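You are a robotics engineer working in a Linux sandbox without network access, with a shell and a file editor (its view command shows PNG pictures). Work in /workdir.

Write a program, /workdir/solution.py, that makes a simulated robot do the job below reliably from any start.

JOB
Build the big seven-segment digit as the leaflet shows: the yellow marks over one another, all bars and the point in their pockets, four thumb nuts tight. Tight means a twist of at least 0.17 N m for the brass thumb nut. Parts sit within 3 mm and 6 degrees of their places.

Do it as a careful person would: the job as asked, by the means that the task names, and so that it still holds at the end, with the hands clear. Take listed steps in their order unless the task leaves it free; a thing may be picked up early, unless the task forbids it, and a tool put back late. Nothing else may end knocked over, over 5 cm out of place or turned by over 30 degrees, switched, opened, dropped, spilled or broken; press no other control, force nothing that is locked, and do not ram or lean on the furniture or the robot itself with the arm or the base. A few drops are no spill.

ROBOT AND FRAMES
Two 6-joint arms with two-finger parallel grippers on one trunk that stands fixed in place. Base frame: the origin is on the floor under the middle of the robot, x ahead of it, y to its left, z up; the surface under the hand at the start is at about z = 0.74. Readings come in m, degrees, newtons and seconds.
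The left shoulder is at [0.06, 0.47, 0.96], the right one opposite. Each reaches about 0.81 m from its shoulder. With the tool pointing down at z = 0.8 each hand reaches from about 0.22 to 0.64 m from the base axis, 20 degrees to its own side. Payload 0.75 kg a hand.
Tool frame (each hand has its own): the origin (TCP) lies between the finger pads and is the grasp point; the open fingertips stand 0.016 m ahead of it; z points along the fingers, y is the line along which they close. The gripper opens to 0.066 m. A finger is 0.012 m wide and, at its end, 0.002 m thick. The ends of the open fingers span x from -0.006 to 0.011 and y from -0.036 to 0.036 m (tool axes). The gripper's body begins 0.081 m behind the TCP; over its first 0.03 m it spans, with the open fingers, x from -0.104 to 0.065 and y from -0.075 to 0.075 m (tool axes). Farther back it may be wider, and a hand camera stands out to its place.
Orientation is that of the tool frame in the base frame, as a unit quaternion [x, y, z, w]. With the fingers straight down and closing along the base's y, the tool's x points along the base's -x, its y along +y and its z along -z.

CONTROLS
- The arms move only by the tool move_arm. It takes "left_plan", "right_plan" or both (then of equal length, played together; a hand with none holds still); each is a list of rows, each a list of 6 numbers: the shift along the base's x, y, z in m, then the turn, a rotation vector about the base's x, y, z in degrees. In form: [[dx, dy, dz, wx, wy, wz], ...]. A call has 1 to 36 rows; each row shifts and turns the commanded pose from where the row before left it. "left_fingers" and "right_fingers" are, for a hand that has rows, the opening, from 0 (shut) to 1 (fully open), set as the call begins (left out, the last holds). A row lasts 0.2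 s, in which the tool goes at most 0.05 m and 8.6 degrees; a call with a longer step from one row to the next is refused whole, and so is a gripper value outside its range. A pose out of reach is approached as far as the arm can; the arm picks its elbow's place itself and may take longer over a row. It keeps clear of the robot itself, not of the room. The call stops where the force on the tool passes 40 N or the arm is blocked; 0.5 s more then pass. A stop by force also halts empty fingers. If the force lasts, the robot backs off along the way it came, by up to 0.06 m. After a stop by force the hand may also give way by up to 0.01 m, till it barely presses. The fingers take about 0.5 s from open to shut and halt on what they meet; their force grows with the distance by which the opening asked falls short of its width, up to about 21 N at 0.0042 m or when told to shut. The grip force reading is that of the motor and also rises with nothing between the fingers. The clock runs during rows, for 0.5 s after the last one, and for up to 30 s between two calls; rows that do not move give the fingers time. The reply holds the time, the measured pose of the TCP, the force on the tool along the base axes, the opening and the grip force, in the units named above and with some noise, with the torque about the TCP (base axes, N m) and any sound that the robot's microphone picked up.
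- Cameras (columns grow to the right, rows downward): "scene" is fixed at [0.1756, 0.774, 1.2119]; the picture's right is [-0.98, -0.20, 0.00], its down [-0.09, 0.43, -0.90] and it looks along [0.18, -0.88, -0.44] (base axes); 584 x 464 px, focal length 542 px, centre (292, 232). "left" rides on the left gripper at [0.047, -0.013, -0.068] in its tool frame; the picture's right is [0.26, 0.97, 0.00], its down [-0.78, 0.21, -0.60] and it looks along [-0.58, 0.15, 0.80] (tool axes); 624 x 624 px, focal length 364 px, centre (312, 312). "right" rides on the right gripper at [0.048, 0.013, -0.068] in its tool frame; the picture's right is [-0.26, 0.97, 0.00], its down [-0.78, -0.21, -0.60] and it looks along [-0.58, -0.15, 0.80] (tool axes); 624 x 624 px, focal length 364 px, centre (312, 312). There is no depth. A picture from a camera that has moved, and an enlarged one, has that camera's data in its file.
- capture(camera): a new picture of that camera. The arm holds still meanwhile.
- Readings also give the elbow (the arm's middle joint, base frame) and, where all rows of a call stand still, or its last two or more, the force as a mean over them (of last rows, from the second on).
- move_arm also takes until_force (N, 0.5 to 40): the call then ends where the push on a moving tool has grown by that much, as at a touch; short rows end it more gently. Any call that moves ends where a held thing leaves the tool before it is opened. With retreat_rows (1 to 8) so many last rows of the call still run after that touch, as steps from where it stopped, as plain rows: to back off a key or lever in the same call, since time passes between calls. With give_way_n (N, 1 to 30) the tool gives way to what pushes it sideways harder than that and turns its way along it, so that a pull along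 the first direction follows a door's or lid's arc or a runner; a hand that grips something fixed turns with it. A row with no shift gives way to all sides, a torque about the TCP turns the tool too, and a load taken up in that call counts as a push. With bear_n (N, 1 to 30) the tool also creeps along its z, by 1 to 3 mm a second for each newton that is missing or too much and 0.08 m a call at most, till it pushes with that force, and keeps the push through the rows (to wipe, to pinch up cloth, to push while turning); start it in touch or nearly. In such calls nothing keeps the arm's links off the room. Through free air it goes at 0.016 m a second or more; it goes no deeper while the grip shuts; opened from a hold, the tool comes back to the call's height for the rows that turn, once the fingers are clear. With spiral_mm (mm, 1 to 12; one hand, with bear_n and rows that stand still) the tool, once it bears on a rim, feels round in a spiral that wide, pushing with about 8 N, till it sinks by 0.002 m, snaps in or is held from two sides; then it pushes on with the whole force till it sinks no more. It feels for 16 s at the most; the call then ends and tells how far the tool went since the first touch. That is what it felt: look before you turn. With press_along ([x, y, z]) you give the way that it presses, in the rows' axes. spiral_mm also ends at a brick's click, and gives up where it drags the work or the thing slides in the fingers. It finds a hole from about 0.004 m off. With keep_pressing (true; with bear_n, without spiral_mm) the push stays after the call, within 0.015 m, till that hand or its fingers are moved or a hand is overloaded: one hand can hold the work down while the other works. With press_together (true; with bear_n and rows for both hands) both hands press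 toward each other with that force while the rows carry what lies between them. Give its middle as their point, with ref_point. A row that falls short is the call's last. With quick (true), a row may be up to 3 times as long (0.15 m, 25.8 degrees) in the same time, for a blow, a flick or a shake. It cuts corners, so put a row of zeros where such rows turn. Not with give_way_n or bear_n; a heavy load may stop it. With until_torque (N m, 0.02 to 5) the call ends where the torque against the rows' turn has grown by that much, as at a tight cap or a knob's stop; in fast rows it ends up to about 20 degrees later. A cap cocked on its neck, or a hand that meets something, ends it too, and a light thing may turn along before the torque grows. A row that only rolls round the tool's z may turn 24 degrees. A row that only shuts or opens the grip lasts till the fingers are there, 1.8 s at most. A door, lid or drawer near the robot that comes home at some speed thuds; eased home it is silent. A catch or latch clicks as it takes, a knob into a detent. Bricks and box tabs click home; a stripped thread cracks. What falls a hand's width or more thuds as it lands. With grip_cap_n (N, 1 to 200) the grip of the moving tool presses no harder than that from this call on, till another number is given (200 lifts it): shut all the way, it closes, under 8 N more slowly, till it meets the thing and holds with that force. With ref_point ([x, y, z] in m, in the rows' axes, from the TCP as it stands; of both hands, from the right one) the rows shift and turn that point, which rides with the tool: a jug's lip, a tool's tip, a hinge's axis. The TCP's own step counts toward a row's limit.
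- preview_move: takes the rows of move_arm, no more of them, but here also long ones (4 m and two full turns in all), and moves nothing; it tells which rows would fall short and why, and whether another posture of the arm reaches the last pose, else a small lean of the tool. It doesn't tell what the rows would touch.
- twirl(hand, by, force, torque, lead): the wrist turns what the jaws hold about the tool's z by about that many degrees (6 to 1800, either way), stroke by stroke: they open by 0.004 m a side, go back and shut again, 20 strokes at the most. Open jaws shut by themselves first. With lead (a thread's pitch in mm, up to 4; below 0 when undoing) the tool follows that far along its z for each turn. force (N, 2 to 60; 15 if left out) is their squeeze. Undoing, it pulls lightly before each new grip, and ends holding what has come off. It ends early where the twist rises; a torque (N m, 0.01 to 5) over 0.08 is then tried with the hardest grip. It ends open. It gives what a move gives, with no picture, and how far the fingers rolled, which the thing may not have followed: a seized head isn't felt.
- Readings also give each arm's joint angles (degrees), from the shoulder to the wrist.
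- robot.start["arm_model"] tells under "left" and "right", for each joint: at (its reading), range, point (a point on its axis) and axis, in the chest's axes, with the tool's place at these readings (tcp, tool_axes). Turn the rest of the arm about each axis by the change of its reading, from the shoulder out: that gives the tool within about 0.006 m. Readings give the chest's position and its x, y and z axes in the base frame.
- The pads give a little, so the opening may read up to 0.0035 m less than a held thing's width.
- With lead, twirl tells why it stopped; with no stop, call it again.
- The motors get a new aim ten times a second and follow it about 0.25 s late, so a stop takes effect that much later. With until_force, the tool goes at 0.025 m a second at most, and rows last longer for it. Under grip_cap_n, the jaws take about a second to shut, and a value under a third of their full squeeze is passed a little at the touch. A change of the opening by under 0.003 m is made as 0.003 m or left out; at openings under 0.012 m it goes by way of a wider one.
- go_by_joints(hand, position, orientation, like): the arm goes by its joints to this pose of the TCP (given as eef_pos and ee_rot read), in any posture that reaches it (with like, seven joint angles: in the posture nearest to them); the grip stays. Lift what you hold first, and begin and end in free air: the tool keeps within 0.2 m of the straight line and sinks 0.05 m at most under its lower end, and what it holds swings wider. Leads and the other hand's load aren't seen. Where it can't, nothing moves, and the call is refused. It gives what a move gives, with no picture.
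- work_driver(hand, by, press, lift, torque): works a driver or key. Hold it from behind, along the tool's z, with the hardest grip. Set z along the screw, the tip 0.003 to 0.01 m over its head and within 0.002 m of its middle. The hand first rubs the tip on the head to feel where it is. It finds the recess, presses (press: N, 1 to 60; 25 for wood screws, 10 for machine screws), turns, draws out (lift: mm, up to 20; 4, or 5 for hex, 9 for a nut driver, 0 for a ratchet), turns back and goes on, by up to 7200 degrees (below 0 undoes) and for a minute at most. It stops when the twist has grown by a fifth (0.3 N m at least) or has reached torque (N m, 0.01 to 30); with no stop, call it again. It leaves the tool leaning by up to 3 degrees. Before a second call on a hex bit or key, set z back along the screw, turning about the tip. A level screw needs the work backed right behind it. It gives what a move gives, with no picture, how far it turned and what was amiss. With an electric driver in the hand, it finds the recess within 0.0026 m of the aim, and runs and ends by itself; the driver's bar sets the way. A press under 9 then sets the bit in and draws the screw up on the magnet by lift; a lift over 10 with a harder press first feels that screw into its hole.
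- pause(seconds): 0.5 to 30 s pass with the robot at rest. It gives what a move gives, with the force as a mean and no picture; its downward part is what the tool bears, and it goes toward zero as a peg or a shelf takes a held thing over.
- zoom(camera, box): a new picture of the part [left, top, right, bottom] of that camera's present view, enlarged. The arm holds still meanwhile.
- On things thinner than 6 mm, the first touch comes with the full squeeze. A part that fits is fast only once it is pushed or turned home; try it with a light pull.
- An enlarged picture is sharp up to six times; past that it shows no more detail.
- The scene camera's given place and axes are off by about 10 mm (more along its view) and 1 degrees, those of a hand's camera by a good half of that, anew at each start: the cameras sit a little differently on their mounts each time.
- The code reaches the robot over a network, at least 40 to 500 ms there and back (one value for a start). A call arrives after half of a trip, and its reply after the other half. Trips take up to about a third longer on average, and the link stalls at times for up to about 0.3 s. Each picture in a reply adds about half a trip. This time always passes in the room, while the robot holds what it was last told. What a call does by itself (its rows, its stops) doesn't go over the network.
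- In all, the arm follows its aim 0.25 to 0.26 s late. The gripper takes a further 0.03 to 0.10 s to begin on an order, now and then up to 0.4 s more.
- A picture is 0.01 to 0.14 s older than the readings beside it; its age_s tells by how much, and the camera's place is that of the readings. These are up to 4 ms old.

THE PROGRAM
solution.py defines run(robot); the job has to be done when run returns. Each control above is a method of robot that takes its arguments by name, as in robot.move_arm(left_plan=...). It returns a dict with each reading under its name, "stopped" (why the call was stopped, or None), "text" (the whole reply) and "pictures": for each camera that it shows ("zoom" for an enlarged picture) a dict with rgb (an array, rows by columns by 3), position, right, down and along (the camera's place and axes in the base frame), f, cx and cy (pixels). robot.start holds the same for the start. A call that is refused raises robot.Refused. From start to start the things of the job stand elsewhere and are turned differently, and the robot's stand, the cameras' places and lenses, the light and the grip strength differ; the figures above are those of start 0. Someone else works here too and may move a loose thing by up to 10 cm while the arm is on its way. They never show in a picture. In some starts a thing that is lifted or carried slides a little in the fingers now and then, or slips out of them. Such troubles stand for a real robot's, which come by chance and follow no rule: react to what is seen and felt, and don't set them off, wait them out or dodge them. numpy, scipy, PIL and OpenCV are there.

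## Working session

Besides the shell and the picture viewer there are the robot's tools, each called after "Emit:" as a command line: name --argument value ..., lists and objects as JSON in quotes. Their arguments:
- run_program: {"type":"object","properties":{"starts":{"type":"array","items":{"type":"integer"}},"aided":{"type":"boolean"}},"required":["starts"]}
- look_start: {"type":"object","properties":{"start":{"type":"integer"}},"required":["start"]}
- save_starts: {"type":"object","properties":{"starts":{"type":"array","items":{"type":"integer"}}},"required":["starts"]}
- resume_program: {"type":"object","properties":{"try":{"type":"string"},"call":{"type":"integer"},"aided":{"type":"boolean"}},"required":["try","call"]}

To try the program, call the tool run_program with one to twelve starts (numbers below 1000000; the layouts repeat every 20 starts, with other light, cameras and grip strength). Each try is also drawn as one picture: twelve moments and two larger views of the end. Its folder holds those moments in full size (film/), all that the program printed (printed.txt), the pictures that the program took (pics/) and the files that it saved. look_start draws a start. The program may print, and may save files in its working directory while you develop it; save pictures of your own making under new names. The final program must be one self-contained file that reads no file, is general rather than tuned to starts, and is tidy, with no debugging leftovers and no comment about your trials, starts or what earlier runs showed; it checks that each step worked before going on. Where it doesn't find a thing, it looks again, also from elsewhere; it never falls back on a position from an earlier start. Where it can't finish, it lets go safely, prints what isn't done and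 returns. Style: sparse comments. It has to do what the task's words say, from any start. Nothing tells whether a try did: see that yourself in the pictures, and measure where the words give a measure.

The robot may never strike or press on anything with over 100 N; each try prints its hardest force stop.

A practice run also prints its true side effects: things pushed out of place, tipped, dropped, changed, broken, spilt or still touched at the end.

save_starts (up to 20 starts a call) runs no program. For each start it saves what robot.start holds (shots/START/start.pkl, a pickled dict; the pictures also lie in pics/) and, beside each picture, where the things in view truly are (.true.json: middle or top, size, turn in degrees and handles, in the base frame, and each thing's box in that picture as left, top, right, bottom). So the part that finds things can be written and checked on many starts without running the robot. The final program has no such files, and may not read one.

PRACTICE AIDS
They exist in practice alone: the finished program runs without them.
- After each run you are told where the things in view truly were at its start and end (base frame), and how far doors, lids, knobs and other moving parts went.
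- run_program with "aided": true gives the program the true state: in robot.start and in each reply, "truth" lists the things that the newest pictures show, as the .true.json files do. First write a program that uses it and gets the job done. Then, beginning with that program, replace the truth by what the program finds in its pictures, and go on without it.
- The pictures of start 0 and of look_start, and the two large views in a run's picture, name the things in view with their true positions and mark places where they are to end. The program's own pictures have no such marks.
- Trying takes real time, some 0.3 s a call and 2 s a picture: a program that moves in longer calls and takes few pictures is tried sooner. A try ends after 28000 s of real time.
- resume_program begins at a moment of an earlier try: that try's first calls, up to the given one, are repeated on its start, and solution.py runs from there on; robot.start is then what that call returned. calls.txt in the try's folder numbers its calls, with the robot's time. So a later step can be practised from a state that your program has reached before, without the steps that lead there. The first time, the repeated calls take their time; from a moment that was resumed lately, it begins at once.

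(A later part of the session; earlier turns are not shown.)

Emit:
run_program --starts '[301,302,303,304,305,307,308,310,312,315,317,319]' --aided true

```text
start 301: the program ran to its end; ended at 2490 s after 1187 calls; force stops 0; side effects: none; picture: runs/033_start301/film.png
truly, at the start (base frame, m): green lamp board middle [0.385, 0.175, 0.765], turned -90.0 degrees; black reflector middle [0.385, -0.135, 0.759], turned -90.0 degrees; red decimal point middle [0.482, -0.258, 0.76], turned -120.0 degrees; red segment bar middle [0.295, -0.245, 0.76], turned -90.0 degrees; red segment bar middle [0.298, -0.305, 0.76], turned -175.0 degrees; red segment bar middle [0.481, -0.322, 0.76], turned 130.0 degrees; red segment bar middle [0.347, -0.32, 0.76], turned -90.0 degrees; red segment bar middle [0.399, -0.245, 0.76], turned -90.0 degrees; red segment bar middle [0.413, -0.309, 0.76], turned -6.0 degrees; red segment bar middle [0.451, -0.245, 0.76], turned -90.0 degrees; white spacer middle [0.301, 0.27, 0.759], turned 46.0 degrees; white spacer middle [0.322, 0.422, 0.747], turned 164.0 degrees; white spacer middle [0.352, 0.418, 0.75], turned 82.0 degrees; white spacer middle [0.469, 0.282, 0.759], turned 90.0 degrees; brass thumb nut middle [0.301, 0.35, 0.756], turned 90.0 degrees; brass thumb nut middle [0.344, 0.289, 0.756], turned -95.0 degrees
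truly, at the end (base frame, m): green lamp board middle [0.388, 0.02, 0.789], turned -89.0 degrees; black reflector middle [0.388, 0.02, 0.793], turned -89.0 degrees; red decimal point middle [0.333, -0.029, 0.794], turned -44.0 degrees; red segment bar middle [0.332, 0.019, 0.794], turned -89.0 degrees; red segment bar middle [0.416, -0.008, 0.794], turned 1.0 degrees; red segment bar middle [0.361, -0.009, 0.794], turned 0.0 degrees; red segment bar middle [0.36, 0.047, 0.794], turned -179.0 degrees; red segment bar middle [0.388, 0.02, 0.794], turned -89.0 degrees; red segment bar middle [0.416, 0.048, 0.794], turned -179.0 degrees; red segment bar middle [0.444, 0.02, 0.794], turned -89.0 degrees; brass thumb nut middle [0.481, -0.027, 0.811], turned -21.0 degrees; brass thumb nut middle [0.297, -0.029, 0.811], turned -110.0 degrees; brass thumb nut middle [0.296, 0.067, 0.811], turned 72.0 degrees; brass thumb nut middle [0.48, 0.069, 0.811], turned -67.0 degrees
TROUBLE the left arm stopped (stopped in row 23 (left hand): the held thing left the tool; the com c715 
LEFT [] 1188 calls

start 302: the program ran to its end; ended at 2587 s after 1122 calls; force stops 0; side effects: none; picture: runs/033_start302/film.png
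truly, at the start (base frame, m): green lamp board middle [0.385, 0.075, 0.765], turned -90.0 degrees; black reflector middle [0.385, -0.235, 0.759], turned -90.0 degrees; red decimal point middle [0.478, -0.373, 0.76], turned 87.0 degrees; red segment bar middle [0.295, -0.345, 0.76], turned -90.0 degrees; red segment bar middle [0.295, -0.42, 0.76], turned -90.0 degrees; red segment bar middle [0.347, -0.345, 0.76], turned -90.0 degrees; red segment bar middle [0.347, -0.42, 0.76], turned -90.0 degrees; red segment bar middle [0.399, -0.345, 0.76], turned -90.0 degrees; red segment bar middle [0.482, -0.431, 0.76], turned -140.0 degrees; red segment bar middle [0.451, -0.345, 0.76], turned -90.0 degrees; white spacer middle [0.341, 0.25, 0.759], turned 137.0 degrees; white spacer middle [0.374, 0.169, 0.759], turned 19.0 degrees; white spacer middle [0.342, 0.203, 0.759], turned -98.0 degrees; white spacer middle [0.476, 0.318, 0.747], turned -177.0 degrees; brass thumb nut middle [0.281, 0.242, 0.756], turned -95.0 degrees; brass thumb nut middle [0.354, 0.308, 0.752], turned 155.0 degrees
truly, at the end (base frame, m): green lamp board middle [0.385, -0.079, 0.789], turned -91.0 degrees; black reflector middle [0.385, -0.079, 0.793], turned -91.0 degrees; red decimal point middle [0.329, -0.125, 0.794], turned 72.0 degrees; red segment bar middle [0.414, -0.051, 0.794], turned 180.0 degrees; red segment bar middle [0.358, -0.05, 0.794], turned 179.0 degrees; red segment bar middle [0.329, -0.078, 0.794], turned -91.0 degrees; red segment bar middle [0.413, -0.107, 0.794], turned 179.0 degrees; red segment bar middle [0.385, -0.079, 0.794], turned -91.0 degrees; red segment bar middle [0.357, -0.106, 0.794], turned 180.0 degrees; red segment bar middle [0.441,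 -0.08, 0.794], turned -91.0 degrees; brass thumb nut middle [0.294, -0.03, 0.811], turned -134.0 degrees; brass thumb nut middle [0.292, -0.126, 0.811], turned -38.0 degrees; brass thumb nut middle [0.476, -0.129, 0.811], turned -118.0 degrees; brass thumb nut middle [0.478, -0.033, 0.811], turned -21.0 degrees
LEFT [] 1123 calls

start 303: the program ran to its end; ended at 2535 s after 768 calls; force stops 0; side effects: none; picture: runs/033_start303/film.png
truly, at the start (base frame, m): green lamp board middle [0.485, 0.125, 0.765], turned -90.0 degrees; black reflector middle [0.485, -0.185, 0.759], turned -90.0 degrees; red decimal point middle [0.573, -0.393, 0.76], turned 62.0 degrees; red segment bar middle [0.395, -0.295, 0.76], turned -90.0 degrees; red segment bar middle [0.398, -0.383, 0.76], turned -54.0 degrees; red segment bar middle [0.447, -0.295, 0.76], turned -90.0 degrees; red segment bar middle [0.442, -0.384, 0.76], turned -87.0 degrees; red segment bar middle [0.499, -0.295, 0.76], turned -90.0 degrees; red segment bar middle [0.499, -0.37, 0.76], turned -90.0 degrees; red segment bar middle [0.567, -0.3, 0.76], turned -74.0 degrees; white spacer middle [0.491, 0.252, 0.759], turned -47.0 degrees; white spacer middle [0.447, 0.278, 0.759], turned 3.0 degrees; white spacer middle [0.403, 0.337, 0.759], turned -86.0 degrees; white spacer middle [0.572, 0.28, 0.759], turned -56.0 degrees; brass thumb nut middle [0.449, 0.342, 0.756], turned 27.0 degrees; brass thumb nut middle [0.549, 0.358, 0.751], turned 147.0 degrees
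truly, at the end (base frame, m): green lamp board middle [0.485, 0.125, 0.765], turned -90.0 degrees; black reflector middle [0.485, -0.185, 0.759], turned -90.0 degrees; red decimal point middle [0.573, -0.393, 0.76], turned 62.0 degrees; red segment bar middle [0.395, -0.295, 0.76], turned -90.0 degrees; red segment bar middle [0.398, -0.383, 0.76], turned -54.0 degrees; red segment bar middle [0.447, -0.295, 0.76], turned -90.0 degrees; red segment bar middle [0.442, -0.384, 0.76], turned -87.0 degrees; red segment bar middle [0.499, -0.295, 0.76], turned -90.0 degrees; red segment bar middle [0.499, -0.37, 0.76], turned -90.0 degrees; red segment bar middle [0.567, -0.3, 0.76], turned -74.0 degrees; white spacer middle [0.491, 0.252, 0.759], turned -47.0 degrees; white spacer middle [0.447, 0.278, 0.759], turned 3.0 degrees; white spacer middle [0.403, 0.337, 0.759], turned -86.0 degrees; white spacer middle [0.572, 0.28, 0.759], turned -56.0 degrees; brass thumb nut middle [0.449, 0.342, 0.756], turned 27.0 degrees; brass thumb nut middle [0.549, 0.358, 0.751], turned 147.0 degrees
TROUBLE the right camera could not be calibrated c67 
TROUBLE the right camera could not be calibrated c117 
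TROUBLE the right camera could not be calibrated c167 
TROUBLE the right camera could not be calibrated c217 
TROUBLE the right camera could not be calibrated c267 
TROUBLE the right camera could not be calibrated c317 
TROUBLE the right camera could not be calibrated c367 
TROUBLE the right camera could not be calibrated c417 
TROUBLE the right camera could not be calibrated c467 
TROUBLE the right camera could not be calibrated c517 
TROUBLE the right camera could not be calibrated c567 
TROUBLE the right camera could not be calibrated c617 
TROUBLE the right camera could not be calibrated c667 
TROUBLE the right camera could not be calibrated c717 
TROUBLE the right camera could not be calibrated c767 
GAVE UP Trouble('the right camera could not be calibrated')
LEFT ['the four spacers', 'the lamp board', 'the reflector', 'the cross bars', 'the upright bars and the point', 'the four tight nuts'] 769 calls

start 304: the program ran to its end; ended at 3469 s after 1523 calls; force stops 0; side effects: none; picture: runs/033_start304/film.png
truly, at the start (base frame, m): green lamp board middle [0.404, 0.122, 0.764], turned 92.0 degrees; black reflector middle [0.485, -0.185, 0.759], turned -90.0 degrees; red decimal point middle [0.551, -0.37, 0.76], turned 90.0 degrees; red segment bar middle [0.395, -0.295, 0.76], turned -90.0 degrees; red segment bar middle [0.395, -0.37, 0.76], turned -90.0 degrees; red segment bar middle [0.447, -0.295, 0.76], turned -90.0 degrees; red segment bar middle [0.449, -0.384, 0.76], turned 127.0 degrees; red segment bar middle [0.499, -0.295, 0.76], turned -90.0 degrees; red segment bar middle [0.499, -0.37, 0.76], turned -90.0 degrees; red segment bar middle [0.55, -0.326, 0.76], turned -179.0 degrees; white spacer middle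 [0.401, 0.232, 0.759], turned 90.0 degrees; white spacer middle [0.456, 0.374, 0.75], turned 0.0 degrees; white spacer middle [0.517, 0.37, 0.747], turned 180.0 degrees; white spacer middle [0.569, 0.232, 0.759], turned 90.0 degrees; brass thumb nut middle [0.407, 0.349, 0.756], turned 136.0 degrees; brass thumb nut middle [0.514, 0.311, 0.756], turned -29.0 degrees
truly, at the end (base frame, m): green lamp board middle [0.495, -0.028, 0.789], turned -88.0 degrees; black reflector middle [0.495, -0.029, 0.793], turned -88.0 degrees; red decimal point middle [0.441, -0.079, 0.794], turned 61.0 degrees; red segment bar middle [0.44, -0.031, 0.794], turned -88.0 degrees; red segment bar middle [0.467, -0.001, 0.794], turned -178.0 degrees; red segment bar middle [0.495, -0.028, 0.794], turned 92.0 degrees; red segment bar middle [0.469, -0.057, 0.794], turned 2.0 degrees; red segment bar middle [0.551, -0.026, 0.794], turned 92.0 degrees; red segment bar middle [0.522, 0.001, 0.794], turned 2.0 degrees; red segment bar middle [0.524, -0.055, 0.794], turned 2.0 degrees; white spacer middle [0.402, 0.017, 0.771], turned 81.0 degrees; white spacer middle [0.587, 0.023, 0.771], turned 129.0 degrees; brass thumb nut middle [0.406, -0.08, 0.811], turned 145.0 degrees; brass thumb nut middle [0.402, 0.016, 0.811], turned -125.0 degrees; brass thumb nut middle [0.586, 0.023, 0.811], turned -131.0 degrees; brass thumb nut middle [0.59, -0.073, 0.811], turned 168.0 degrees
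TROUBLE the spacer is not where it was c60 
TROUBLE the reflector does not go down c384 
TROUBLE the right arm stopped (stopped in row 12 (right hand): the held thing left the tool; the c c1166 
TROUBLE the nut has slid too far in the fingers c1377 
LEFT [] 1524 calls

start 305: the program ran to its end; ended at 2649 s after 1226 calls; force stops 0; side effects: none; picture: runs/033_start305/film.png
truly, at the start (base frame, m): green lamp board middle [0.435, 0.025, 0.765], turned -90.0 degrees; black reflector middle [0.435, -0.285, 0.759], turned -90.0 degrees; red decimal point middle [0.531, -0.414, 0.76], turned 67.0 degrees; red segment bar middle [0.345, -0.395, 0.76], turned -90.0 degrees; red segment bar middle [0.344, -0.486, 0.76], turned -115.0 degrees; red segment bar middle [0.397, -0.395, 0.76], turned -90.0 degrees; red segment bar middle [0.397, -0.47, 0.76], turned -90.0 degrees; red segment bar middle [0.449, -0.395, 0.76], turned -90.0 degrees; red segment bar middle [0.449, -0.47, 0.76], turned -90.0 degrees; red segment bar middle [0.501, -0.395, 0.76], turned -90.0 degrees; white spacer middle [0.356, 0.237, 0.759], turned 28.0 degrees; white spacer middle [0.451, 0.248, 0.759], turned 108.0 degrees; white spacer middle [0.437, 0.111, 0.759], turned -24.0 degrees; white spacer middle [0.326, 0.269, 0.747], turned -13.0 degrees; brass thumb nut middle [0.351, 0.152, 0.756], turned -128.0 degrees; brass thumb nut middle [0.475, 0.15, 0.756], turned -170.0 degrees
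truly, at the end (base frame, m): green lamp board middle [0.434, -0.13, 0.789], turned -90.0 degrees; black reflector middle [0.434, -0.13, 0.793], turned -91.0 degrees; red decimal point middle [0.377, -0.177, 0.794], turned 65.0 degrees; red segment bar middle [0.378, -0.129, 0.794], turned -91.0 degrees; red segment bar middle [0.406, -0.101, 0.794], turned 179.0 degrees; red segment bar middle [0.434, -0.129, 0.794], turned -91.0 degrees; red segment bar middle [0.462, -0.158, 0.794], turned 179.0 degrees; red segment bar middle [0.406, -0.157, 0.794], turned 179.0 degrees; red segment bar middle [0.462, -0.102, 0.794], turned 179.0 degrees; red segment bar middle [0.49, -0.13, 0.794], turned -91.0 degrees; white spacer middle [0.527, -0.082, 0.771], turned -65.0 degrees; white spacer middle [0.341, -0.177, 0.771], turned -115.0 degrees; white spacer middle [0.343, -0.081, 0.771], turned -66.0 degrees; brass thumb nut middle [0.526, -0.178, 0.811], turned -85.0 degrees; brass thumb nut middle [0.526, -0.082, 0.811], turned 104.0 degrees; brass thumb nut middle [0.342, -0.081, 0.811], turned -138.0 degrees
LEFT [] 1227 calls

start 307: the program ran to its end; ended at 2814 s after 1260 calls; force stops 0; side effects: none; picture: runs/033_start307/film.png
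truly, at the start (base frame, m): green lamp board middle [0.435, 0.125, 0.765], turned -90.0 degrees; black reflector middle [0.435, -0.185, 0.759], turned -90.0 degrees; red decimal point middle [0.51, -0.349, 0.76], turned -52.0 degrees; red segment bar middle [0.345, -0.295, 0.76], turned -90.0 degrees; red segment bar middle [0.35, -0.352, 0.76], turned -179.0 degrees; red segment bar middle [0.397, -0.295, 0.76], turned -90.0 degrees; red segment bar middle [0.397, -0.37, 0.76], turned -90.0 degrees; red segment bar middle [0.449, -0.295, 0.76], turned -90.0 degrees; red segment bar middle [0.449, -0.37, 0.76], turned -90.0 degrees; red segment bar middle [0.501, -0.295, 0.76], turned -90.0 degrees; white spacer middle [0.354, 0.371, 0.75], turned 94.0 degrees; white spacer middle [0.425, 0.371, 0.747], turned 2.0 degrees; white spacer middle [0.385, 0.295, 0.759], turned -102.0 degrees; white spacer middle [0.516, 0.261, 0.759], turned -82.0 degrees; brass thumb nut middle [0.389, 0.216, 0.756], turned 5.0 degrees; brass thumb nut middle [0.502, 0.358, 0.751], turned 146.0 degrees
truly, at the end (base frame, m): green lamp board middle [0.446, -0.042, 0.789], turned -99.0 degrees; black reflector middle [0.445, -0.042, 0.793], turned -99.0 degrees; red decimal point middle [0.383, -0.081, 0.794], turned -63.0 degrees; red segment bar middle [0.477, -0.019, 0.794], turned 171.0 degrees; red segment bar middle [0.422, -0.01, 0.794], turned -9.0 degrees; red segment bar middle [0.39, -0.034, 0.794], turned -99.0 degrees; red segment bar middle [0.413, -0.066, 0.794], turned 171.0 degrees; red segment bar middle [0.445, -0.042, 0.794], turned -99.0 degrees; red segment bar middle [0.469, -0.074, 0.794], turned 171.0 degrees; red segment bar middle [0.5, -0.051,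 0.794], turned -99.0 degrees; brass thumb nut middle [0.529, -0.104, 0.811], turned -25.0 degrees; brass thumb nut middle [0.348, -0.076, 0.811], turned -92.0 degrees; brass thumb nut middle [0.362, 0.019, 0.811], turned -84.0 degrees; brass thumb nut middle [0.544, -0.009, 0.811], turned 37.0 degrees
TROUBLE the left arm stopped (stopped in row 12 (left hand): the held thing left the tool; the com c737 
TROUBLE the left arm stopped (stopped in row 13 (left hand): the held thing left the tool; the com c767 
LEFT [] 1261 calls

start 308: the program ran to its end; ended at 2319 s after 1075 calls; force stops 0; side effects: none; picture: runs/033_start308/film.png
truly, at the start (base frame, m): green lamp board middle [0.385, 0.125, 0.765], turned -90.0 degrees; black reflector middle [0.385, -0.185, 0.759], turned -90.0 degrees; red decimal point middle [0.469, -0.359, 0.76], turned 144.0 degrees; red segment bar middle [0.286, -0.301, 0.76], turned -146.0 degrees; red segment bar middle [0.295, -0.37, 0.76], turned -90.0 degrees; red segment bar middle [0.347, -0.295, 0.76], turned -90.0 degrees; red segment bar middle [0.347, -0.37, 0.76], turned -90.0 degrees; red segment bar middle [0.385, -0.314, 0.76], turned -71.0 degrees; red segment bar middle [0.408, -0.38, 0.76], turned 17.0 degrees; red segment bar middle [0.451, -0.295, 0.76], turned -90.0 degrees; white spacer middle [0.421, 0.229, 0.759], turned 106.0 degrees; white spacer middle [0.288, 0.209, 0.759], turned -179.0 degrees; white spacer middle [0.329, 0.248, 0.759], turned -91.0 degrees; white spacer middle [0.462, 0.342, 0.759], turned -82.0 degrees; brass thumb nut middle [0.415, 0.374, 0.747], turned -113.0 degrees; brass thumb nut middle [0.369, 0.267, 0.756], turned 39.0 degrees
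truly, at the end (base frame, m): green lamp board middle [0.385, -0.034, 0.789], turned -92.0 degrees; black reflector middle [0.385, -0.034, 0.793], turned -92.0 degrees; red segment bar middle [0.329, -0.032, 0.794], turned -92.0 degrees; red segment bar middle [0.358, -0.005, 0.794], turned 178.0 degrees; red segment bar middle [0.385, -0.033, 0.794], turned -92.0 degrees; red segment bar middle [0.412, -0.062, 0.794], turned 178.0 degrees; red segment bar middle [0.414, -0.006, 0.794], turned 178.0 degrees; red segment bar middle [0.356, -0.061, 0.794], turned -2.0 degrees; red segment bar middle [0.441, -0.035, 0.794], turned -92.0 degrees; brass thumb nut middle [0.476, -0.085, 0.811], turned -102.0 degrees; brass thumb nut middle [0.292, -0.079, 0.811], turned 170.0 degrees; brass thumb nut middle [0.479, 0.011, 0.811], turned 150.0 degrees
LEFT [] 1076 calls

start 310: the program ran to its end; ended at 3417 s after 1393 calls; force stops 0; side effects: none; picture: runs/033_start310/film.png
truly, at the start (base frame, m): green lamp board middle [0.51, 0.083, 0.765], turned -84.0 degrees; black reflector middle [0.535, -0.235, 0.759], turned -90.0 degrees; red decimal point middle [0.634, -0.411, 0.76], turned 12.0 degrees; red segment bar middle [0.445, -0.345, 0.76], turned -90.0 degrees; red segment bar middle [0.445, -0.42, 0.76], turned -90.0 degrees; red segment bar middle [0.497, -0.345, 0.76], turned -90.0 degrees; red segment bar middle [0.497, -0.42, 0.76], turned -90.0 degrees; red segment bar middle [0.549, -0.345, 0.76], turned -90.0 degrees; red segment bar middle [0.549, -0.42, 0.76], turned -90.0 degrees; red segment bar middle [0.628, -0.358, 0.76], turned 18.0 degrees; white spacer middle [0.528, 0.264, 0.759], turned 93.0 degrees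; white spacer middle [0.518, 0.215, 0.759], turned -173.0 degrees; white spacer middle [0.598, 0.208, 0.759], turned -32.0 degrees; white spacer middle [0.42, 0.188, 0.759], turned 147.0 degrees; brass thumb nut middle [0.43, 0.298, 0.756], turned -16.0 degrees; brass thumb nut middle [0.594, 0.308, 0.751], turned -4.0 degrees
truly, at the end (base frame, m): green lamp board middle [0.539, -0.079, 0.789], turned -89.0 degrees; black reflector middle [0.54, -0.079, 0.793], turned -89.0 degrees; red decimal point middle [0.485, -0.128, 0.794], turned 45.0 degrees; red segment bar middle [0.484, -0.08, 0.794], turned 91.0 degrees; red segment bar middle [0.512, -0.107, 0.794], turned 1.0 degrees; red segment bar middle [0.54, -0.079, 0.794], turned -89.0 degrees; red segment bar middle [0.511, -0.052, 0.794], turned -179.0 degrees; red segment bar middle [0.596, -0.078, 0.794], turned -89.0 degrees; red segment bar middle [0.568, -0.107, 0.794], turned -179.0 degrees; red segment bar middle [0.567, -0.051, 0.794], turned 1.0 degrees; white spacer middle [0.447, -0.033, 0.771], turned -174.0 degrees; brass thumb nut middle [0.633, -0.125, 0.811], turned -177.0 degrees; brass thumb nut middle [0.449, -0.128, 0.811], turned -177.0 degrees; brass thumb nut middle [0.447, -0.032, 0.811], turned -102.0 degrees; brass thumb nut middle [0.631, -0.029, 0.811], turned 102.0 degrees
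LEFT [] 1394 calls

start 312: the program ran to its end; ended at 3275 s after 1453 calls; force stops 0; side effects: none; picture: runs/033_start312/film.png
truly, at the start (base frame, m): green lamp board middle [0.485, 0.075, 0.765], turned -90.0 degrees; black reflector middle [0.485, -0.235, 0.759], turned -90.0 degrees; red decimal point middle [0.573, -0.393, 0.76], turned 33.0 degrees; red segment bar middle [0.395, -0.345, 0.76], turned -90.0 degrees; red segment bar middle [0.395, -0.42, 0.76], turned -90.0 degrees; red segment bar middle [0.447, -0.345, 0.76], turned -90.0 degrees; red segment bar middle [0.447, -0.42, 0.76], turned -90.0 degrees; red segment bar middle [0.499, -0.345, 0.76], turned -90.0 degrees; red segment bar middle [0.518, -0.435, 0.76], turned -25.0 degrees; red segment bar middle [0.551, -0.345, 0.76], turned -90.0 degrees; white spacer middle [0.401, 0.182, 0.759], turned 90.0 degrees; white spacer middle [0.498, 0.237, 0.759], turned 74.0 degrees; white spacer middle [0.441, 0.24, 0.759], turned -138.0 degrees; white spacer middle [0.332, 0.276, 0.747], turned -90.0 degrees; brass thumb nut middle [0.422, 0.295, 0.756], turned -113.0 degrees; brass thumb nut middle [0.538, 0.221, 0.756], turned -179.0 degrees
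truly, at the end (base frame, m): green lamp board middle [0.499, -0.077, 0.789], turned -92.0 degrees; black reflector middle [0.499, -0.078, 0.793], turned -92.0 degrees; red decimal point middle [0.442, -0.124, 0.794], turned 12.0 degrees; red segment bar middle [0.528, -0.052, 0.794], turned -2.0 degrees; red segment bar middle [0.472, -0.05, 0.794], turned -2.0 degrees; red segment bar middle [0.443, -0.076, 0.794], turned -92.0 degrees; red segment bar middle [0.526, -0.107, 0.794], turned 178.0 degrees; red segment bar middle [0.499, -0.078, 0.794], turned -92.0 degrees; red segment bar middle [0.47, -0.105, 0.794], turned 178.0 degrees; red segment bar middle [0.555, -0.08, 0.794], turned -92.0 degrees; white spacer middle [0.593, -0.033, 0.771], turned 133.0 degrees; white spacer middle [0.409, -0.027, 0.771], turned 160.0 degrees; white spacer middle [0.406, -0.123, 0.771], turned -9.0 degrees; brass thumb nut middle [0.59, -0.129, 0.811], turned 55.0 degrees; brass thumb nut middle [0.406, -0.123, 0.811], turned 71.0 degrees; brass thumb nut middle [0.593, -0.033, 0.811], turned 120.0 degrees
TROUBLE cannot convert float NaN to integer c884 ~^^^^^^^^^^^^^^^^^^^^^^^^^^
  File "solution.py", line 1721, in swing_back
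    way = self.swing(strokes, nut, start, end, STROKE_OPENING)
  File "solution.py", line 1716, in swing
    strokes.hand.through(way[1:], 3, strokes.play, opening)
    ~~~~~~~~~~~~~~~~~~~~^^^^^^^^^^^^^^^^^^^^^^^^^^^^^^^^^^^
  File "solution.py", line 259, in through
    commands += steps(commands[-1], q - self.sag(q) + way * np.where(way < 0, *play), pace)
                ~~~~~^^^^^^^^^^^^^^^^^^^^^^^^^^^^^^^^^^^^^^^^^^^^^^^^^^^^^^^^^^^^^^^^^^^^^^
  File "solution.py", line 131, in steps
    count = math.ceil(max(swing.sum() / 0.14, swing[:3].sum() / 0.06, 1e-6) / pace)
ValueError: cannot convert float NaN to integer

LEFT [] 1454 calls

start 315: the program ran to its end; ended at 2963 s after 1466 calls; force stops 0; side effects: none; picture: runs/033_start315/film.png
truly, at the start (base frame, m): green lamp board middle [0.485, 0.075, 0.765], turned -90.0 degrees; black reflector middle [0.453, -0.225, 0.759], turned 85.0 degrees; red decimal point middle [0.57, -0.421, 0.76], turned -55.0 degrees; red segment bar middle [0.395, -0.345, 0.76], turned -90.0 degrees; red segment bar middle [0.395, -0.42, 0.76], turned -90.0 degrees; red segment bar middle [0.447, -0.345, 0.76], turned -90.0 degrees; red segment bar middle [0.447, -0.42, 0.76], turned -90.0 degrees; red segment bar middle [0.48, -0.346, 0.76], turned -78.0 degrees; red segment bar middle [0.499, -0.42, 0.76], turned -90.0 degrees; red segment bar middle [0.551, -0.345, 0.76], turned -90.0 degrees; white spacer middle [0.542, 0.31, 0.75], turned 2.0 degrees; white spacer middle [0.42, 0.16, 0.759], turned 118.0 degrees; white spacer middle [0.491, 0.321, 0.75], turned 52.0 degrees; white spacer middle [0.583, 0.162, 0.759], turned 20.0 degrees; brass thumb nut middle [0.39, 0.265, 0.756],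 turned -126.0 degrees; brass thumb nut middle [0.468, 0.224, 0.756], turned -68.0 degrees
truly, at the end (base frame, m): green lamp board middle [0.488, -0.078, 0.789], turned -90.0 degrees; black reflector middle [0.488, -0.078, 0.793], turned -90.0 degrees; red decimal point middle [0.432, -0.127, 0.794], turned -72.0 degrees; red segment bar middle [0.516, -0.05, 0.794], turned -180.0 degrees; red segment bar middle [0.46, -0.106, 0.794], turned -179.0 degrees; red segment bar middle [0.432, -0.078, 0.794], turned -90.0 degrees; red segment bar middle [0.488, -0.078, 0.794], turned -90.0 degrees; red segment bar middle [0.516, -0.106, 0.794], turned -180.0 degrees; red segment bar middle [0.544, -0.077, 0.794], turned -90.0 degrees; white spacer middle [0.397, -0.127, 0.771], turned -47.0 degrees; white spacer middle [0.581, -0.125, 0.771], turned 153.0 degrees; brass thumb nut middle [0.397, -0.127, 0.811], turned 142.0 degrees; brass thumb nut middle [0.58, -0.029, 0.811], turned -168.0 degrees; brass thumb nut middle [0.581, -0.125, 0.811], turned 147.0 degrees
LEFT [] 1467 calls

start 317: the program ran to its end; ended at 2750 s after 1336 calls; force stops 0; side effects: none; picture: runs/033_start317/film.png
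truly, at the start (base frame, m): green lamp board middle [0.448, 0.13, 0.765], turned 92.0 degrees; black reflector middle [0.485, -0.185, 0.759], turned -90.0 degrees; red decimal point middle [0.578, -0.374, 0.76], turned -155.0 degrees; red segment bar middle [0.395, -0.295, 0.76], turned -90.0 degrees; red segment bar middle [0.395, -0.37, 0.76], turned -90.0 degrees; red segment bar middle [0.447, -0.295, 0.76], turned -90.0 degrees; red segment bar middle [0.447, -0.37, 0.76], turned -90.0 degrees; red segment bar middle [0.573, -0.285, 0.76], turned -90.0 degrees; red segment bar middle [0.499, -0.37, 0.76], turned -90.0 degrees; red segment bar middle [0.533, -0.296, 0.76], turned -75.0 degrees; white spacer middle [0.389, 0.224, 0.759], turned -98.0 degrees; white spacer middle [0.443, 0.218, 0.759], turned 127.0 degrees; white spacer middle [0.531, 0.259, 0.759], turned 63.0 degrees; white spacer middle [0.569, 0.232, 0.759], turned 90.0 degrees; brass thumb nut middle [0.388, 0.265, 0.756], turned 39.0 degrees; brass thumb nut middle [0.467, 0.328, 0.756], turned -159.0 degrees
truly, at the end (base frame, m): green lamp board middle [0.485, -0.026, 0.789], turned -87.0 degrees; black reflector middle [0.484, -0.026, 0.793], turned -87.0 degrees; red decimal point middle [0.431, -0.077, 0.794], turned -137.0 degrees; red segment bar middle [0.458, -0.056, 0.794], turned -177.0 degrees; red segment bar middle [0.455, 0.0, 0.794], turned -177.0 degrees; red segment bar middle [0.484, -0.026, 0.794], turned 93.0 degrees; red segment bar middle [0.513, -0.052, 0.794], turned -177.0 degrees; red segment bar middle [0.54, -0.023, 0.794], turned -87.0 degrees; red segment bar middle [0.511, 0.003, 0.794], turned 3.0 degrees; red segment bar middle [0.429, -0.029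, 0.794], turned -87.0 degrees; white spacer middle [0.391, 0.018, 0.771], turned 173.0 degrees; white spacer middle [0.395, -0.078, 0.771], turned 59.0 degrees; brass thumb nut middle [0.579, -0.069, 0.811], turned -124.0 degrees; brass thumb nut middle [0.391, 0.018, 0.811], turned -161.0 degrees; brass thumb nut middle [0.574, 0.027, 0.811], turned 99.0 degrees; brass thumb nut middle [0.395, -0.078, 0.811], turned 86.0 degrees
TROUBLE the bar was missed c474 
TROUBLE the bar is not where it was c610 
TROUBLE the base has moved c905 
TROUBLE the base has moved c934 
TROUBLE the base has moved c961 
LEFT [] 1337 calls

start 319: the program ran to its end; ended at 3165 s after 1408 calls; force stops 0; side effects: none; picture: runs/033_start319/film.png
truly, at the start (base frame, m): green lamp board middle [0.454, 0.084, 0.765], turned -94.0 degrees; black reflector middle [0.485, -0.235, 0.759], turned -90.0 degrees; red decimal point middle [0.56, -0.397, 0.76], turned 164.0 degrees; red segment bar middle [0.395, -0.345, 0.76], turned -90.0 degrees; red segment bar middle [0.395, -0.42, 0.76], turned -90.0 degrees; red segment bar middle [0.447, -0.345, 0.76], turned -90.0 degrees; red segment bar middle [0.447, -0.42, 0.76], turned -90.0 degrees; red segment bar middle [0.499, -0.345, 0.76], turned -90.0 degrees; red segment bar middle [0.499, -0.42, 0.76], turned -90.0 degrees; red segment bar middle [0.551, -0.345, 0.76], turned -90.0 degrees; white spacer middle [0.557, 0.319, 0.75], turned -111.0 degrees; white spacer middle [0.442, 0.201, 0.759], turned 170.0 degrees; white spacer middle [0.466, 0.324, 0.747], turned 1.0 degrees; white spacer middle [0.569, 0.182, 0.759], turned 90.0 degrees; brass thumb nut middle [0.401, 0.25, 0.756], turned 90.0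 degrees; brass thumb nut middle [0.514, 0.229, 0.756], turned -92.0 degrees
truly, at the end (base frame, m): green lamp board middle [0.488, -0.078, 0.789], turned -91.0 degrees; black reflector middle [0.489, -0.077, 0.793], turned -91.0 degrees; red decimal point middle [0.432, -0.123, 0.794], turned 26.0 degrees; red segment bar middle [0.518, -0.05, 0.794], turned 179.0 degrees; red segment bar middle [0.46, -0.104, 0.794], turned 179.0 degrees; red segment bar middle [0.433, -0.076, 0.794], turned -91.0 degrees; red segment bar middle [0.462, -0.048, 0.794], turned 179.0 degrees; red segment bar middle [0.489, -0.077, 0.794], turned -91.0 degrees; red segment bar middle [0.516, -0.105, 0.794], turned 179.0 degrees; red segment bar middle [0.545, -0.078, 0.794], turned 89.0 degrees; brass thumb nut middle [0.58, -0.127, 0.811], turned 154.0 degrees; brass thumb nut middle [0.582, -0.031, 0.811], turned 81.0 degrees; brass thumb nut middle [0.398, -0.027, 0.811], turned -17.0 degrees; brass thumb nut middle [0.396, -0.123, 0.811], turned 170.0 degrees
TROUBLE the fingers slipped off the nut c943 
LEFT [] 1409 calls
```

```bash
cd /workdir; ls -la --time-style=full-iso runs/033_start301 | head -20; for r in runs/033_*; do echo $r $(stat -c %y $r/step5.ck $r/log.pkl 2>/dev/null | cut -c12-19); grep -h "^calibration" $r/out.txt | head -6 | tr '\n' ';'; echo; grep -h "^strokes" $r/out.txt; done
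```

```text
total 7748
drwxr-xr-x  4 agent agent    4096 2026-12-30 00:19:58.908099821 +0000 .
drwxr-xr-x 71 agent agent    4096 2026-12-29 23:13:20.187908657 +0000 ..
-rw-r--r--  1 agent agent   25329 1970-01-01 00:00:00.000000000 +0000 calls.txt
drwxr-xr-x  2 agent agent    4096 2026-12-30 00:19:58.780099815 +0000 film
-rw-r--r--  1 agent agent 1265899 1970-01-01 00:00:00.000000000 +0000 film.png
-rw-r--r--  1 agent agent 6411239 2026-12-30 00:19:16.516097795 +0000 log.pkl
-rw-r--r--  1 agent agent   19115 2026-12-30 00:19:16.432097791 +0000 out.txt
drwxr-xr-x  2 agent agent   20480 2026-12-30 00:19:08.236060892 +0000 pics
-rw-r--r--  1 agent agent     124 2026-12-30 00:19:16.432097791 +0000 printed.txt
-rw-r--r--  1 agent agent  102769 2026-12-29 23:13:05.357546682 +0000 solution.py
-rw-r--r--  1 agent agent    6035 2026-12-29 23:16:20.692084862 +0000 step0.ck
-rw-r--r--  1 agent agent    6996 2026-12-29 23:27:54.908387714 +0000 step1.ck
-rw-r--r--  1 agent agent    7164 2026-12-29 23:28:57.894481740 +0000 step2.ck
-rw-r--r--  1 agent agent    7650 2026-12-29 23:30:38.119958277 +0000 step3.ck
-rw-r--r--  1 agent agent    8136 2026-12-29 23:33:28.648744335 +0000 step4.ck
-rw-r--r--  1 agent agent    8943 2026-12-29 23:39:13.315982907 +0000 step5.ck
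runs/033_start301 23:39:13 00:19:16
calibration left 18 0.8 4.2;calibration right 20 1.3 2.6;
strokes left 0.0 300 142 c757 [395.9  27.8] 1.1
strokes right -15.0 120 52 c872 [396.1  28.3] 1.5
strokes left 0.0 300 142 c992 [399.4  28.6] 2.2
strokes left 0.0 300 142 c1094 [399.5  28.6] 2.1
runs/033_start302 23:35:32 00:19:00
calibration left 21 0.9 2.0;calibration right 21 1.1 4.2;
strokes right -15.0 120 52 c655 [402.8 -68.8] 1.1
strokes right 0.0 300 142 c823 [404.  -67.7] 1.6
strokes right 0.0 300 142 c926 [403.1 -69.2] 0.5
strokes right 0.0 300 142 c1032 [402.8 -69.2] 0.5
runs/033_start303 23:42:50
calibration left 19 1.1 2.4;
runs/033_start304 23:39:02 00:50:21
calibration left 20 1.3 2.9;calibration right 20 2.1 6.3;
strokes left -37.5 60 22 c745 [483.8 -38.7] -1.0
strokes right -30.0 105 45 c1068 [485.  -41.7] -3.0
strokes right -30.0 90 38 c1173 [492.3 -37.3] 1.2
strokes left 0.0 300 142 c1285 [493.6 -36.6] 1.2
strokes right 0.0 300 142 c1426 [494.5 -37.8] 1.7
runs/033_start305 23:36:33 00:19:44
calibration left 21 1.3 2.2;calibration right 19 1.8 4.1;
strokes right -22.5 120 52 c745 [ 426.3 -140.5] -1.5
strokes right 0.0 300 142 c900 [ 426.6 -140.6] -1.5
strokes right 0.0 300 142 c1011 [ 425.4 -141.2] -1.9
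strokes right 0.0 300 142 c1146 [ 425.4 -140.4] -1.8
runs/033_start307 23:34:22 00:25:54
calibration left 20 1.2 12.5;calibration right 18 1.2 3.5;
strokes left -30.0 105 45 c633 [425.2 -34.4] -0.7
strokes left -37.5 90 37 c749 [431.  -42.1] -5.1
strokes right -30.0 75 30 c780 [434.4 -47.7] -8.7
strokes right -7.5 120 52 c936 [435.9 -51. ] -8.7
strokes left 0.0 300 142 c1068 [436.9 -49. ] -9.1
strokes right 0.0 300 142 c1170 [436.5 -47.6] -9.2
runs/033_start308 23:32:23 00:11:20
calibration left 21 2.3 4.4;calibration right 20 1.7 4.3;
strokes left -22.5 120 53 c611 [393.9 -23. ] 0.7
strokes right 0.0 300 142 c736 [395.8 -26.3] -1.0
strokes right 0.0 300 142 c856 [394.4 -27.1] -1.6
strokes right 0.0 300 142 c986 [394.7 -29. ] -1.3
runs/033_start310 23:39:32 00:45:47
calibration left 20 2.0 4.0;calibration right 20 0.9 3.6;
strokes right -45.0 45 15 c798 [541.8 -81.4] 0.4
strokes right -37.5 90 38 c1050 [544.9 -79.2] 0.6
strokes right 0.0 300 142 c1197 [546.8 -78.2] 0.9
strokes right 0.0 300 142 c1309 [544.6 -79. ] 1.4
runs/033_start312 23:35:05 00:41:25
calibration left 19 1.1 2.2;calibration right 20 1.0 3.8;
strokes right -37.5 68 22 c719 [495.2 -79.5] 0.0
strokes right -45.0 75 30 c891 [501.7 -77.2] -1.1
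strokes right -30.0 120 52 c1130 [506.6 -79.2] -2.9
strokes right 0.0 300 142 c1251 [508.6 -78.8] -1.8
strokes right 0.0 300 142 c1364 [508.2 -78. ] -1.7
runs/033_start315 23:36:59 00:32:20
calibration left 20 1.3 2.6;calibration right 20 1.9 5.1;
strokes right -45.0 75 30 c812 [491.6 -85.6] -0.5
strokes right -30.0 120 52 c1114 [495.4 -83.9] -0.0
strokes right 0.0 300 142 c1244 [493.5 -83.6] -0.1
strokes right 0.0 300 142 c1363 [492.8 -83.9] 0.0
runs/033_start317 23:35:10 00:27:48
calibration left 20 1.1 2.1;calibration right 20 1.4 5.4;
strokes left -45.0 75 30 c714 [483.8 -33. ] -0.1
strokes right -30.0 90 38 c1002 [482.5 -28.5] 3.8
strokes left 0.0 300 142 c1145 [483.7 -28.3] 2.9
strokes right 0.0 300 142 c1253 [483.9 -28.5] 2.8
runs/033_start319 23:36:06 00:40:20
calibration left 22 1.3 3.0;calibration right 18 0.9 3.6;
strokes right -37.5 75 30 c799 [472.9 -96.4] -1.9
strokes right -37.5 75 30 c950 [473.9 -95.2] -2.1
strokes right -22.5 120 52 c1080 [475.7 -94.4] -2.2
strokes right 0.0 300 142 c1204 [474.9 -94.7] -2.8
strokes right 0.0 300 142 c1325 [474.6 -94.1] -3.1
```

View /workdir/runs/033_start307/film.png

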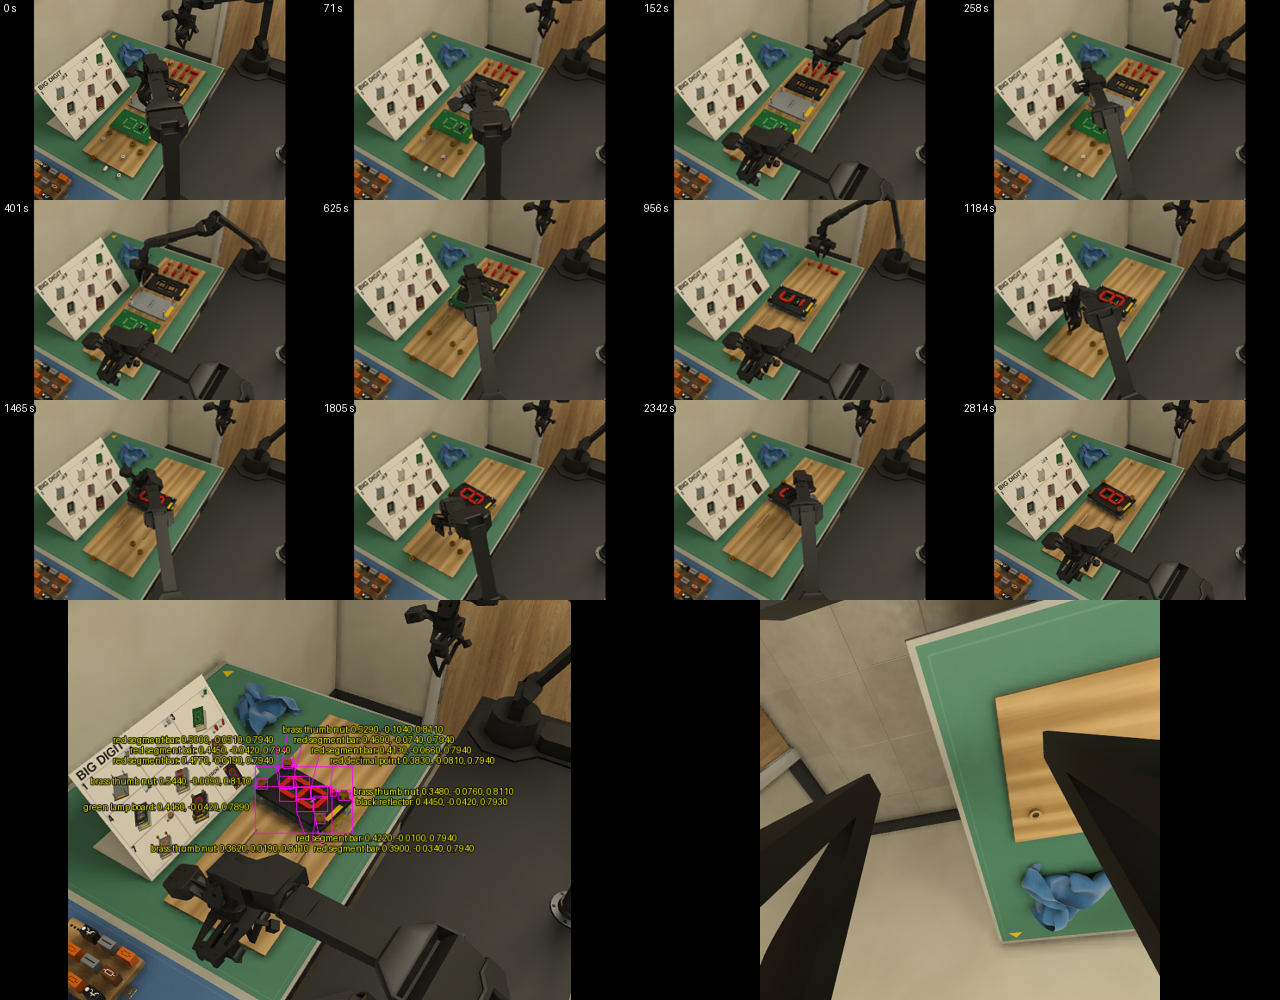

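```bash
cd /workdir; awk '/^strokes/{n++} n>=1 && n<=3' runs/033_start307/out.txt | cut -c1-260 | head -70
```

```text
strokes left -30.0 105 45 c633 [425.2 -34.4] -0.7
base s0.91 n52 [0.1 0.1 -0.1 -0.0 -0.0 0.0] nut s0.90 [0.3 0.5 0.1] z60.8 
   0 [0.4 0.4 -1.7 0.5 -0.1 -0.2] tw 0.13 as 2.6 w22.1 [-1.0 -1.3 -1.5 -0.2 0.4 -0.0] [-9.6  5.7  2.2] [0.85 0.55] 
   105 [-0.4 0.4 -0.2 0.4 -0.0 -0.2] tw 0.13 as 0.8 w22.1 [-0.4 1.2 0.3 0.2 0.5 -0.3] [-6.2  2.8  0.4] [0.9 0.6] 
   210 nut s0.85 [ 0.3 -0.3 -0.2] z60.0 [][0.6 0.7 -0.2 0.3 -0.1 0.1] tw 0.08 as 1.1 w22.1 [-0.3 1.2 -0.2 0.2 0.7 0.2] [-5.6  3.4  0.4] [1.   0.78] 
   315 [0.3 1.3 1.0 0.3 0.1 0.1] tw 0.15 as 1.1 w22.1 [-0.4 1.3 0.8 0.1 0.6 0.0] [-6.7  4.5  0.2] [1.02 0.93] 
   420 nut s0.88 [ 0.1 -0.5  0.1] z59.6 [][-0.0 0.7 -0.5 0.6 0.2 -0.0] tw 0.10 as 1.5 w22.1 [-0.5 1.6 -0.2 0.4 0.1 0.4] [-10.1   8.1   1.5] [1.27 1.39] 
   525 [-1.2 2.7 -0.4 0.6 0.1 -0.2] tw 0.11 as 1.4 w23.8 [-0.8 -0.9 1.8 -0.0 0.5 -0.0] [-6.7  3.9  0.4] [0.88 0.56] 
   630 nut s0.83 [ 0.3 -0.   0.1] z59.0 [][0.8 1.9 -0.1 0.4 -0.1 0.1] tw 0.08 as 2.1 w22.1 [-0.8 -0.7 0.5 0.0 0.5 -0.3] [-6.8  6.6  1.2] [0.79 0.34] 
   735 [0.7 -0.7 0.8 0.4 -0.2 -0.1] tw 0.15 as 3.1 w22.1 [-1.4 -2.2 1.1 0.1 0.1 0.3] [-11.1   8.5   3. ] [1.13 1.04] 
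   840 nut s0.81 [ 0.3 -0.1 -0. ] z58.4 [][0.1 2.2 0.8 0.5 0.2 -0.0] tw 0.09 as 0.9 w22.1 [-0.7 1.4 1.0 0.2 0.6 -0.1] [-3.4  2.2  0.8] [1.02 0.95] 
   945 [-1.0 2.1 -0.3 0.5 0.3 -0.0] tw 0.11 as 0.4 w23.8 [-1.1 0.9 -0.3 0.0 0.4 -0.2] [-6.6  3.8  1. ] [0.88 0.68] 
   1050 nut s0.87 [ 0.7 -1.  -0. ] z57.8 [][0.4 0.4 -1.0 0.4 0.2 -0.1] tw 0.13 as 1.1 w23.4 [-0.5 -0.4 -0.4 0.1 0.3 -0.1] [-8.2  6.7  1. ] [0.87 0.58] 
   1155 [-0.2 0.6 0.2 0.4 0.0 0.1] tw 0.11 as 0.4 w22.1 [-0.6 0.1 0.7 0.1 0.4 0.1] [-10.1   7.3   0.7] [1.07 0.98] 
   1260 nut s0.84 [ 0.3 -0.2  0. ] z57.2 [][-0.2 1.8 0.1 0.5 0.0 -0.1] tw 0.13 as 0.5 w23.4 [-0.6 0.5 0.6 -0.3 0.5 0.0] [-7.9  5.7  2. ] [0.89 0.62] 
   1365 [-0.5 1.0 -0.3 0.5 0.0 -0.0] tw 0.14 as 0.2 w23.8 [-0.6 0.8 0.1 -0.1 0.2 0.3] [-8.8  7.1  1.6] [0.95 0.7 ] 
   1470 nut s0.85 [ 0.2 -0.8  0. ] z56.6 [][0.7 0.9 -0.5 0.5 -0.2 0.2] tw 0.12 as 1.7 w22.1 [-0.8 -0.5 -0.1 0.2 0.2 0.3] [-9.5  6.6  0.8] [1.  0.7] 
   1575 [0.1 2.3 0.3 0.4 -0.0 0.2] tw 0.18 as 1.4 w22.1 [-1.2 0.1 0.7 0.0 0.4 0.1] [-7.9  4.7  0.4] [0.87 0.46] 
   1680 nut s0.79 [ 0.2 -1.2 -0. ] z56.0 [][1.1 -0.6 0.1 0.5 -0.1 0.1] tw 0.11 as 1.6 w22.1 [-0.5 -0.0 0.6 0.1 0.4 0.1] [-8.2  5.7  1.4] [1.2  1.11] 
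   1785 [-0.3 2.4 0.5 0.5 0.2 -0.0] tw 0.12 as 0.8 w22.1 [-1.2 0.5 1.0 -0.1 0.7 -0.1] [-7.6  6.6 -0.3] [1.06 0.91] 
   1890 nut s0.81 [ 0.2 -0.7  0.2] z55.7 [][0.3 0.9 0.3 0.5 0.1 0.0] tw 0.05 as 1.1 w23.4 [-0.7 -0.6 0.7 -0.2 0.2 0.4] [-10.1   8.7   1.9] [1.14 1.08] 
   1950 [-0.6 1.7 -0.4 0.4 0.3 0.2] tw 0.08 as 1.0 w22.4 [-1.9 1.6 -0.1 0.1 0.4 0.4] [-9.7  8.1  3. ] [1.21 1.23] 
   2010 [-1.0 3.0 -0.3 0.7 0.5 -0.1] tw 0.03 as 1.4 w23.4 [-0.6 -0.5 -0.1 0.0 0.5 0.2] [-8.8  6.4  2.8] [1.04 0.96] 
   2070 [-1.2 1.0 -0.2 0.4 -0.0 -0.1] tw 0.02 as 0.3 w23.8 [-1.1 0.5 0.1 0.1 0.5 0.2] [-2.9  3.1 -0.1] [0.83 0.49] 
   2130 nut s0.87 [ 0.7 -0.7 -0.1] z54.9 [][0.1 -0.2 -0.7 0.3 -0.0 -0.1] tw 0.06 as 0.6 w22.1 [-0.6 -0.4 -0.4 -0.2 0.2 0.3] [-8.   6.   3.1] [0.81 0.38] 
   2190 [-0.6 0.5 -0.2 0.3 -0.2 -0.1] tw 0.02 as 0.6 w22.4 [-0.3 -0.5 0.1 -0.1 0.2 0.2] [-4.   4.3  2.8] [0.67 0.04] 
   2250 [2.3 -0.4 1.3 0.2 -0.3 0.2] tw 0.26 as 2.9 w22.1 [-0.6 -0.3 1.3 -0.2 -0.2 -0.2] [-8.   6.2  3.8] [1.18 1.14] 
   2310 nut s0.89 [-0.4  0.9  0.1] z54.8 [][-0.9 4.2 -0.1 0.6 0.1 0.1] tw 0.05 as 0.3 w22.1 [-0.6 -0.1 0.7 -0.0 0.2 0.4] [-6.8  6.2  2.6] [1.   0.83] 
   2340 [-0.9 1.1 -0.7 0.3 0.1 -0.0] 
TROUBLE the left arm stopped (stopped in row 12 (left hand): the held thing left the tool; the com c737 
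base s0.79 n246 [0.0 0.1 -0.4 -0.1 0.0 -0.0] base s0.88 n122 [0.1 0.0 0.1 0.1 -0.0 0.0] sits s0.99 n93 [0.2 0.1 -4.8 0.6 0.4 4.4] 
strokes left -37.5 90 37 c749 [431.  -42.1] -5.1
base s0.84 n70 [-0.5 1.4 0.1 0.0 -0.0 -0.0] nut s0.92 [0.4 0.  0.2] z54.6 
   2400 [1.0 1.6 -1.3 0.7 -0.1 -0.1] tw 0.05 as 1.2 w23.8 [-0.4 0.3 -0.5 0.1 0.3 0.2] [-3.4  2.   2.1] [0.82 0.56] 
   2445 [0.1 1.4 -0.9 0.5 -0.3 -0.0] tw 0.11 as 0.4 w23.8 [-0.5 0.8 -0.9 0.3 0.4 0.1] [-5.2  5.2  3.5] [0.83 0.4 ] 
   2490 [1.1 0.4 0.4 0.3 -0.2 0.1] 
TROUBLE the left arm stopped (stopped in row 13 (left hand): the held thing left the tool; the com c767 
base s0.87 n215 [-0.1 0.2 -0.3 -0.1 -0.0 -0.1] base s0.86 n117 [-0.1 -0.2 0.0 0.1 0.1 0.0] sits s0.98 n88 [0.4 0.0 -4.0 0.5 -1.0 4.3] 
strokes right -30.0 75 30 c780 [434.4 -47.7] -8.7
base s1.00 n23 [-0.0 -0.2 0.3 -0.1 0.0 0.1] nut s0.84 [0.3 0.  0.4] z54.6 
   2535 [-3.0 -1.1 -0.9 0.2 1.1 0.0] tw 0.12 as 1.9 w23.8 [-2.3 -1.4 0.8 -0.5 0.1 0.1] [-1.9 -2.1  0. ] [0.5 0. ] 
   2580 [-3.1 -1.0 -0.6 -0.2 0.5 0.3] tw 0.10 as 7.1 w23.1 [-8.4 -3.1 -5.5 -1.8 1.1 0.4] [4.1 1.1 0.1] [0.31 0.  ] 
   2625 nut s0.90 [ 0.6 -2.2 -0.1] z54.2 [][-2.6 -3.5 -5.0 -0.4 0.7 0.3] tw 0.15 as 2.2 w23.8 [-3.8 -2.0 0.5 -0.9 0.4 -0.1] [ 1.4  0.3 -0.3] [0.41 0.  ] 
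   2655 [-3.1 -1.3 -3.2 -0.5 0.8 0.2] tw 0.25 as 4.3 w23.4 [-5.1 -2.2 2.1 -1.1 0.3 0.2] [ 7.4  4.7 -0.3] [0.49 0.  ] 
   2700 nut s0.91 [ 0.4 -1.1  0.2] z54.4 [][-2.6 -1.5 -0.9 -0.2 0.3 0.4] tw 0.23 as 1.6 w23.8 [-2.7 -1.5 0.2 -0.5 -0.0 0.3] [-1.  -1.8  0.3] [0.33 0.  ] 
   2730 nut s0.92 [-0.1 -0.1  0. ] z54.3 [][-1.4 -2.1 -3.1 -0.1 0.5 0.0] tw 0.21 as 1.1 w23.8 [-2.2 -1.1 1.0 -0.5 -0.2 -0.1] [ 0.1 -2.6  0. ] [0.32 0.  ] nut s0.80 [ 0.3 -0.   0.5] z54.8 firm 3
base s1.00 n19 [-0.8 1.4 0.3 0.0 -0.0 -0.8] 
nut [92.0, -48.0] c858 left relay 3.3 tilt 0 0,0 pick s0.94 [-0.1 0.2 0.1 0.3 -0.1 0.3] err [1.0 -0.1 0.6 -0.0 -0.7 -0.1] w22.1/33
  grip s0.97 n83 [0.1 0.1 -0.5 -0.8 -0.3 2.5] in [-0.5 0.9 -1.1 0.1 -0.2 0.1]  grip s0.97 n84 [0.0 0.0 0.0 -0.2 0.3 1.3] off [-0.4 0.9 -1.0 -0.3 -0.2 1.5] 
nut [92.0, -48.0] c885 right final 0.4 tilt 0 8,8 pick s0.90 [-0.0 0.5 -0.6 -0.1 0.3 -0.4] err [-0.1 0.2 0.2 0.2 -0.6 -0.6] w22.1/34
  grip s0.83 n67 [-0.3 -0.1 -0.3 -0.2 -1.9 -1.8] base s0.39 n27 [0.2 -0.3 1.7 -0.0 -0.0 1.8] [-0.2 -1.6,-1.1][-0.2 -1.5,-1.0][-0.4 -1.4,-1.4][-0.3 -1.9,-0.9]|in [2.1 -0.2 -0.7 0.7 -1.0 -0.4]  grip s0.87 n71 [0.0 0.0 -0.4 0.2 -0.4 -1.7] off [2.0 -0.1 -1.2 1.1 -
```

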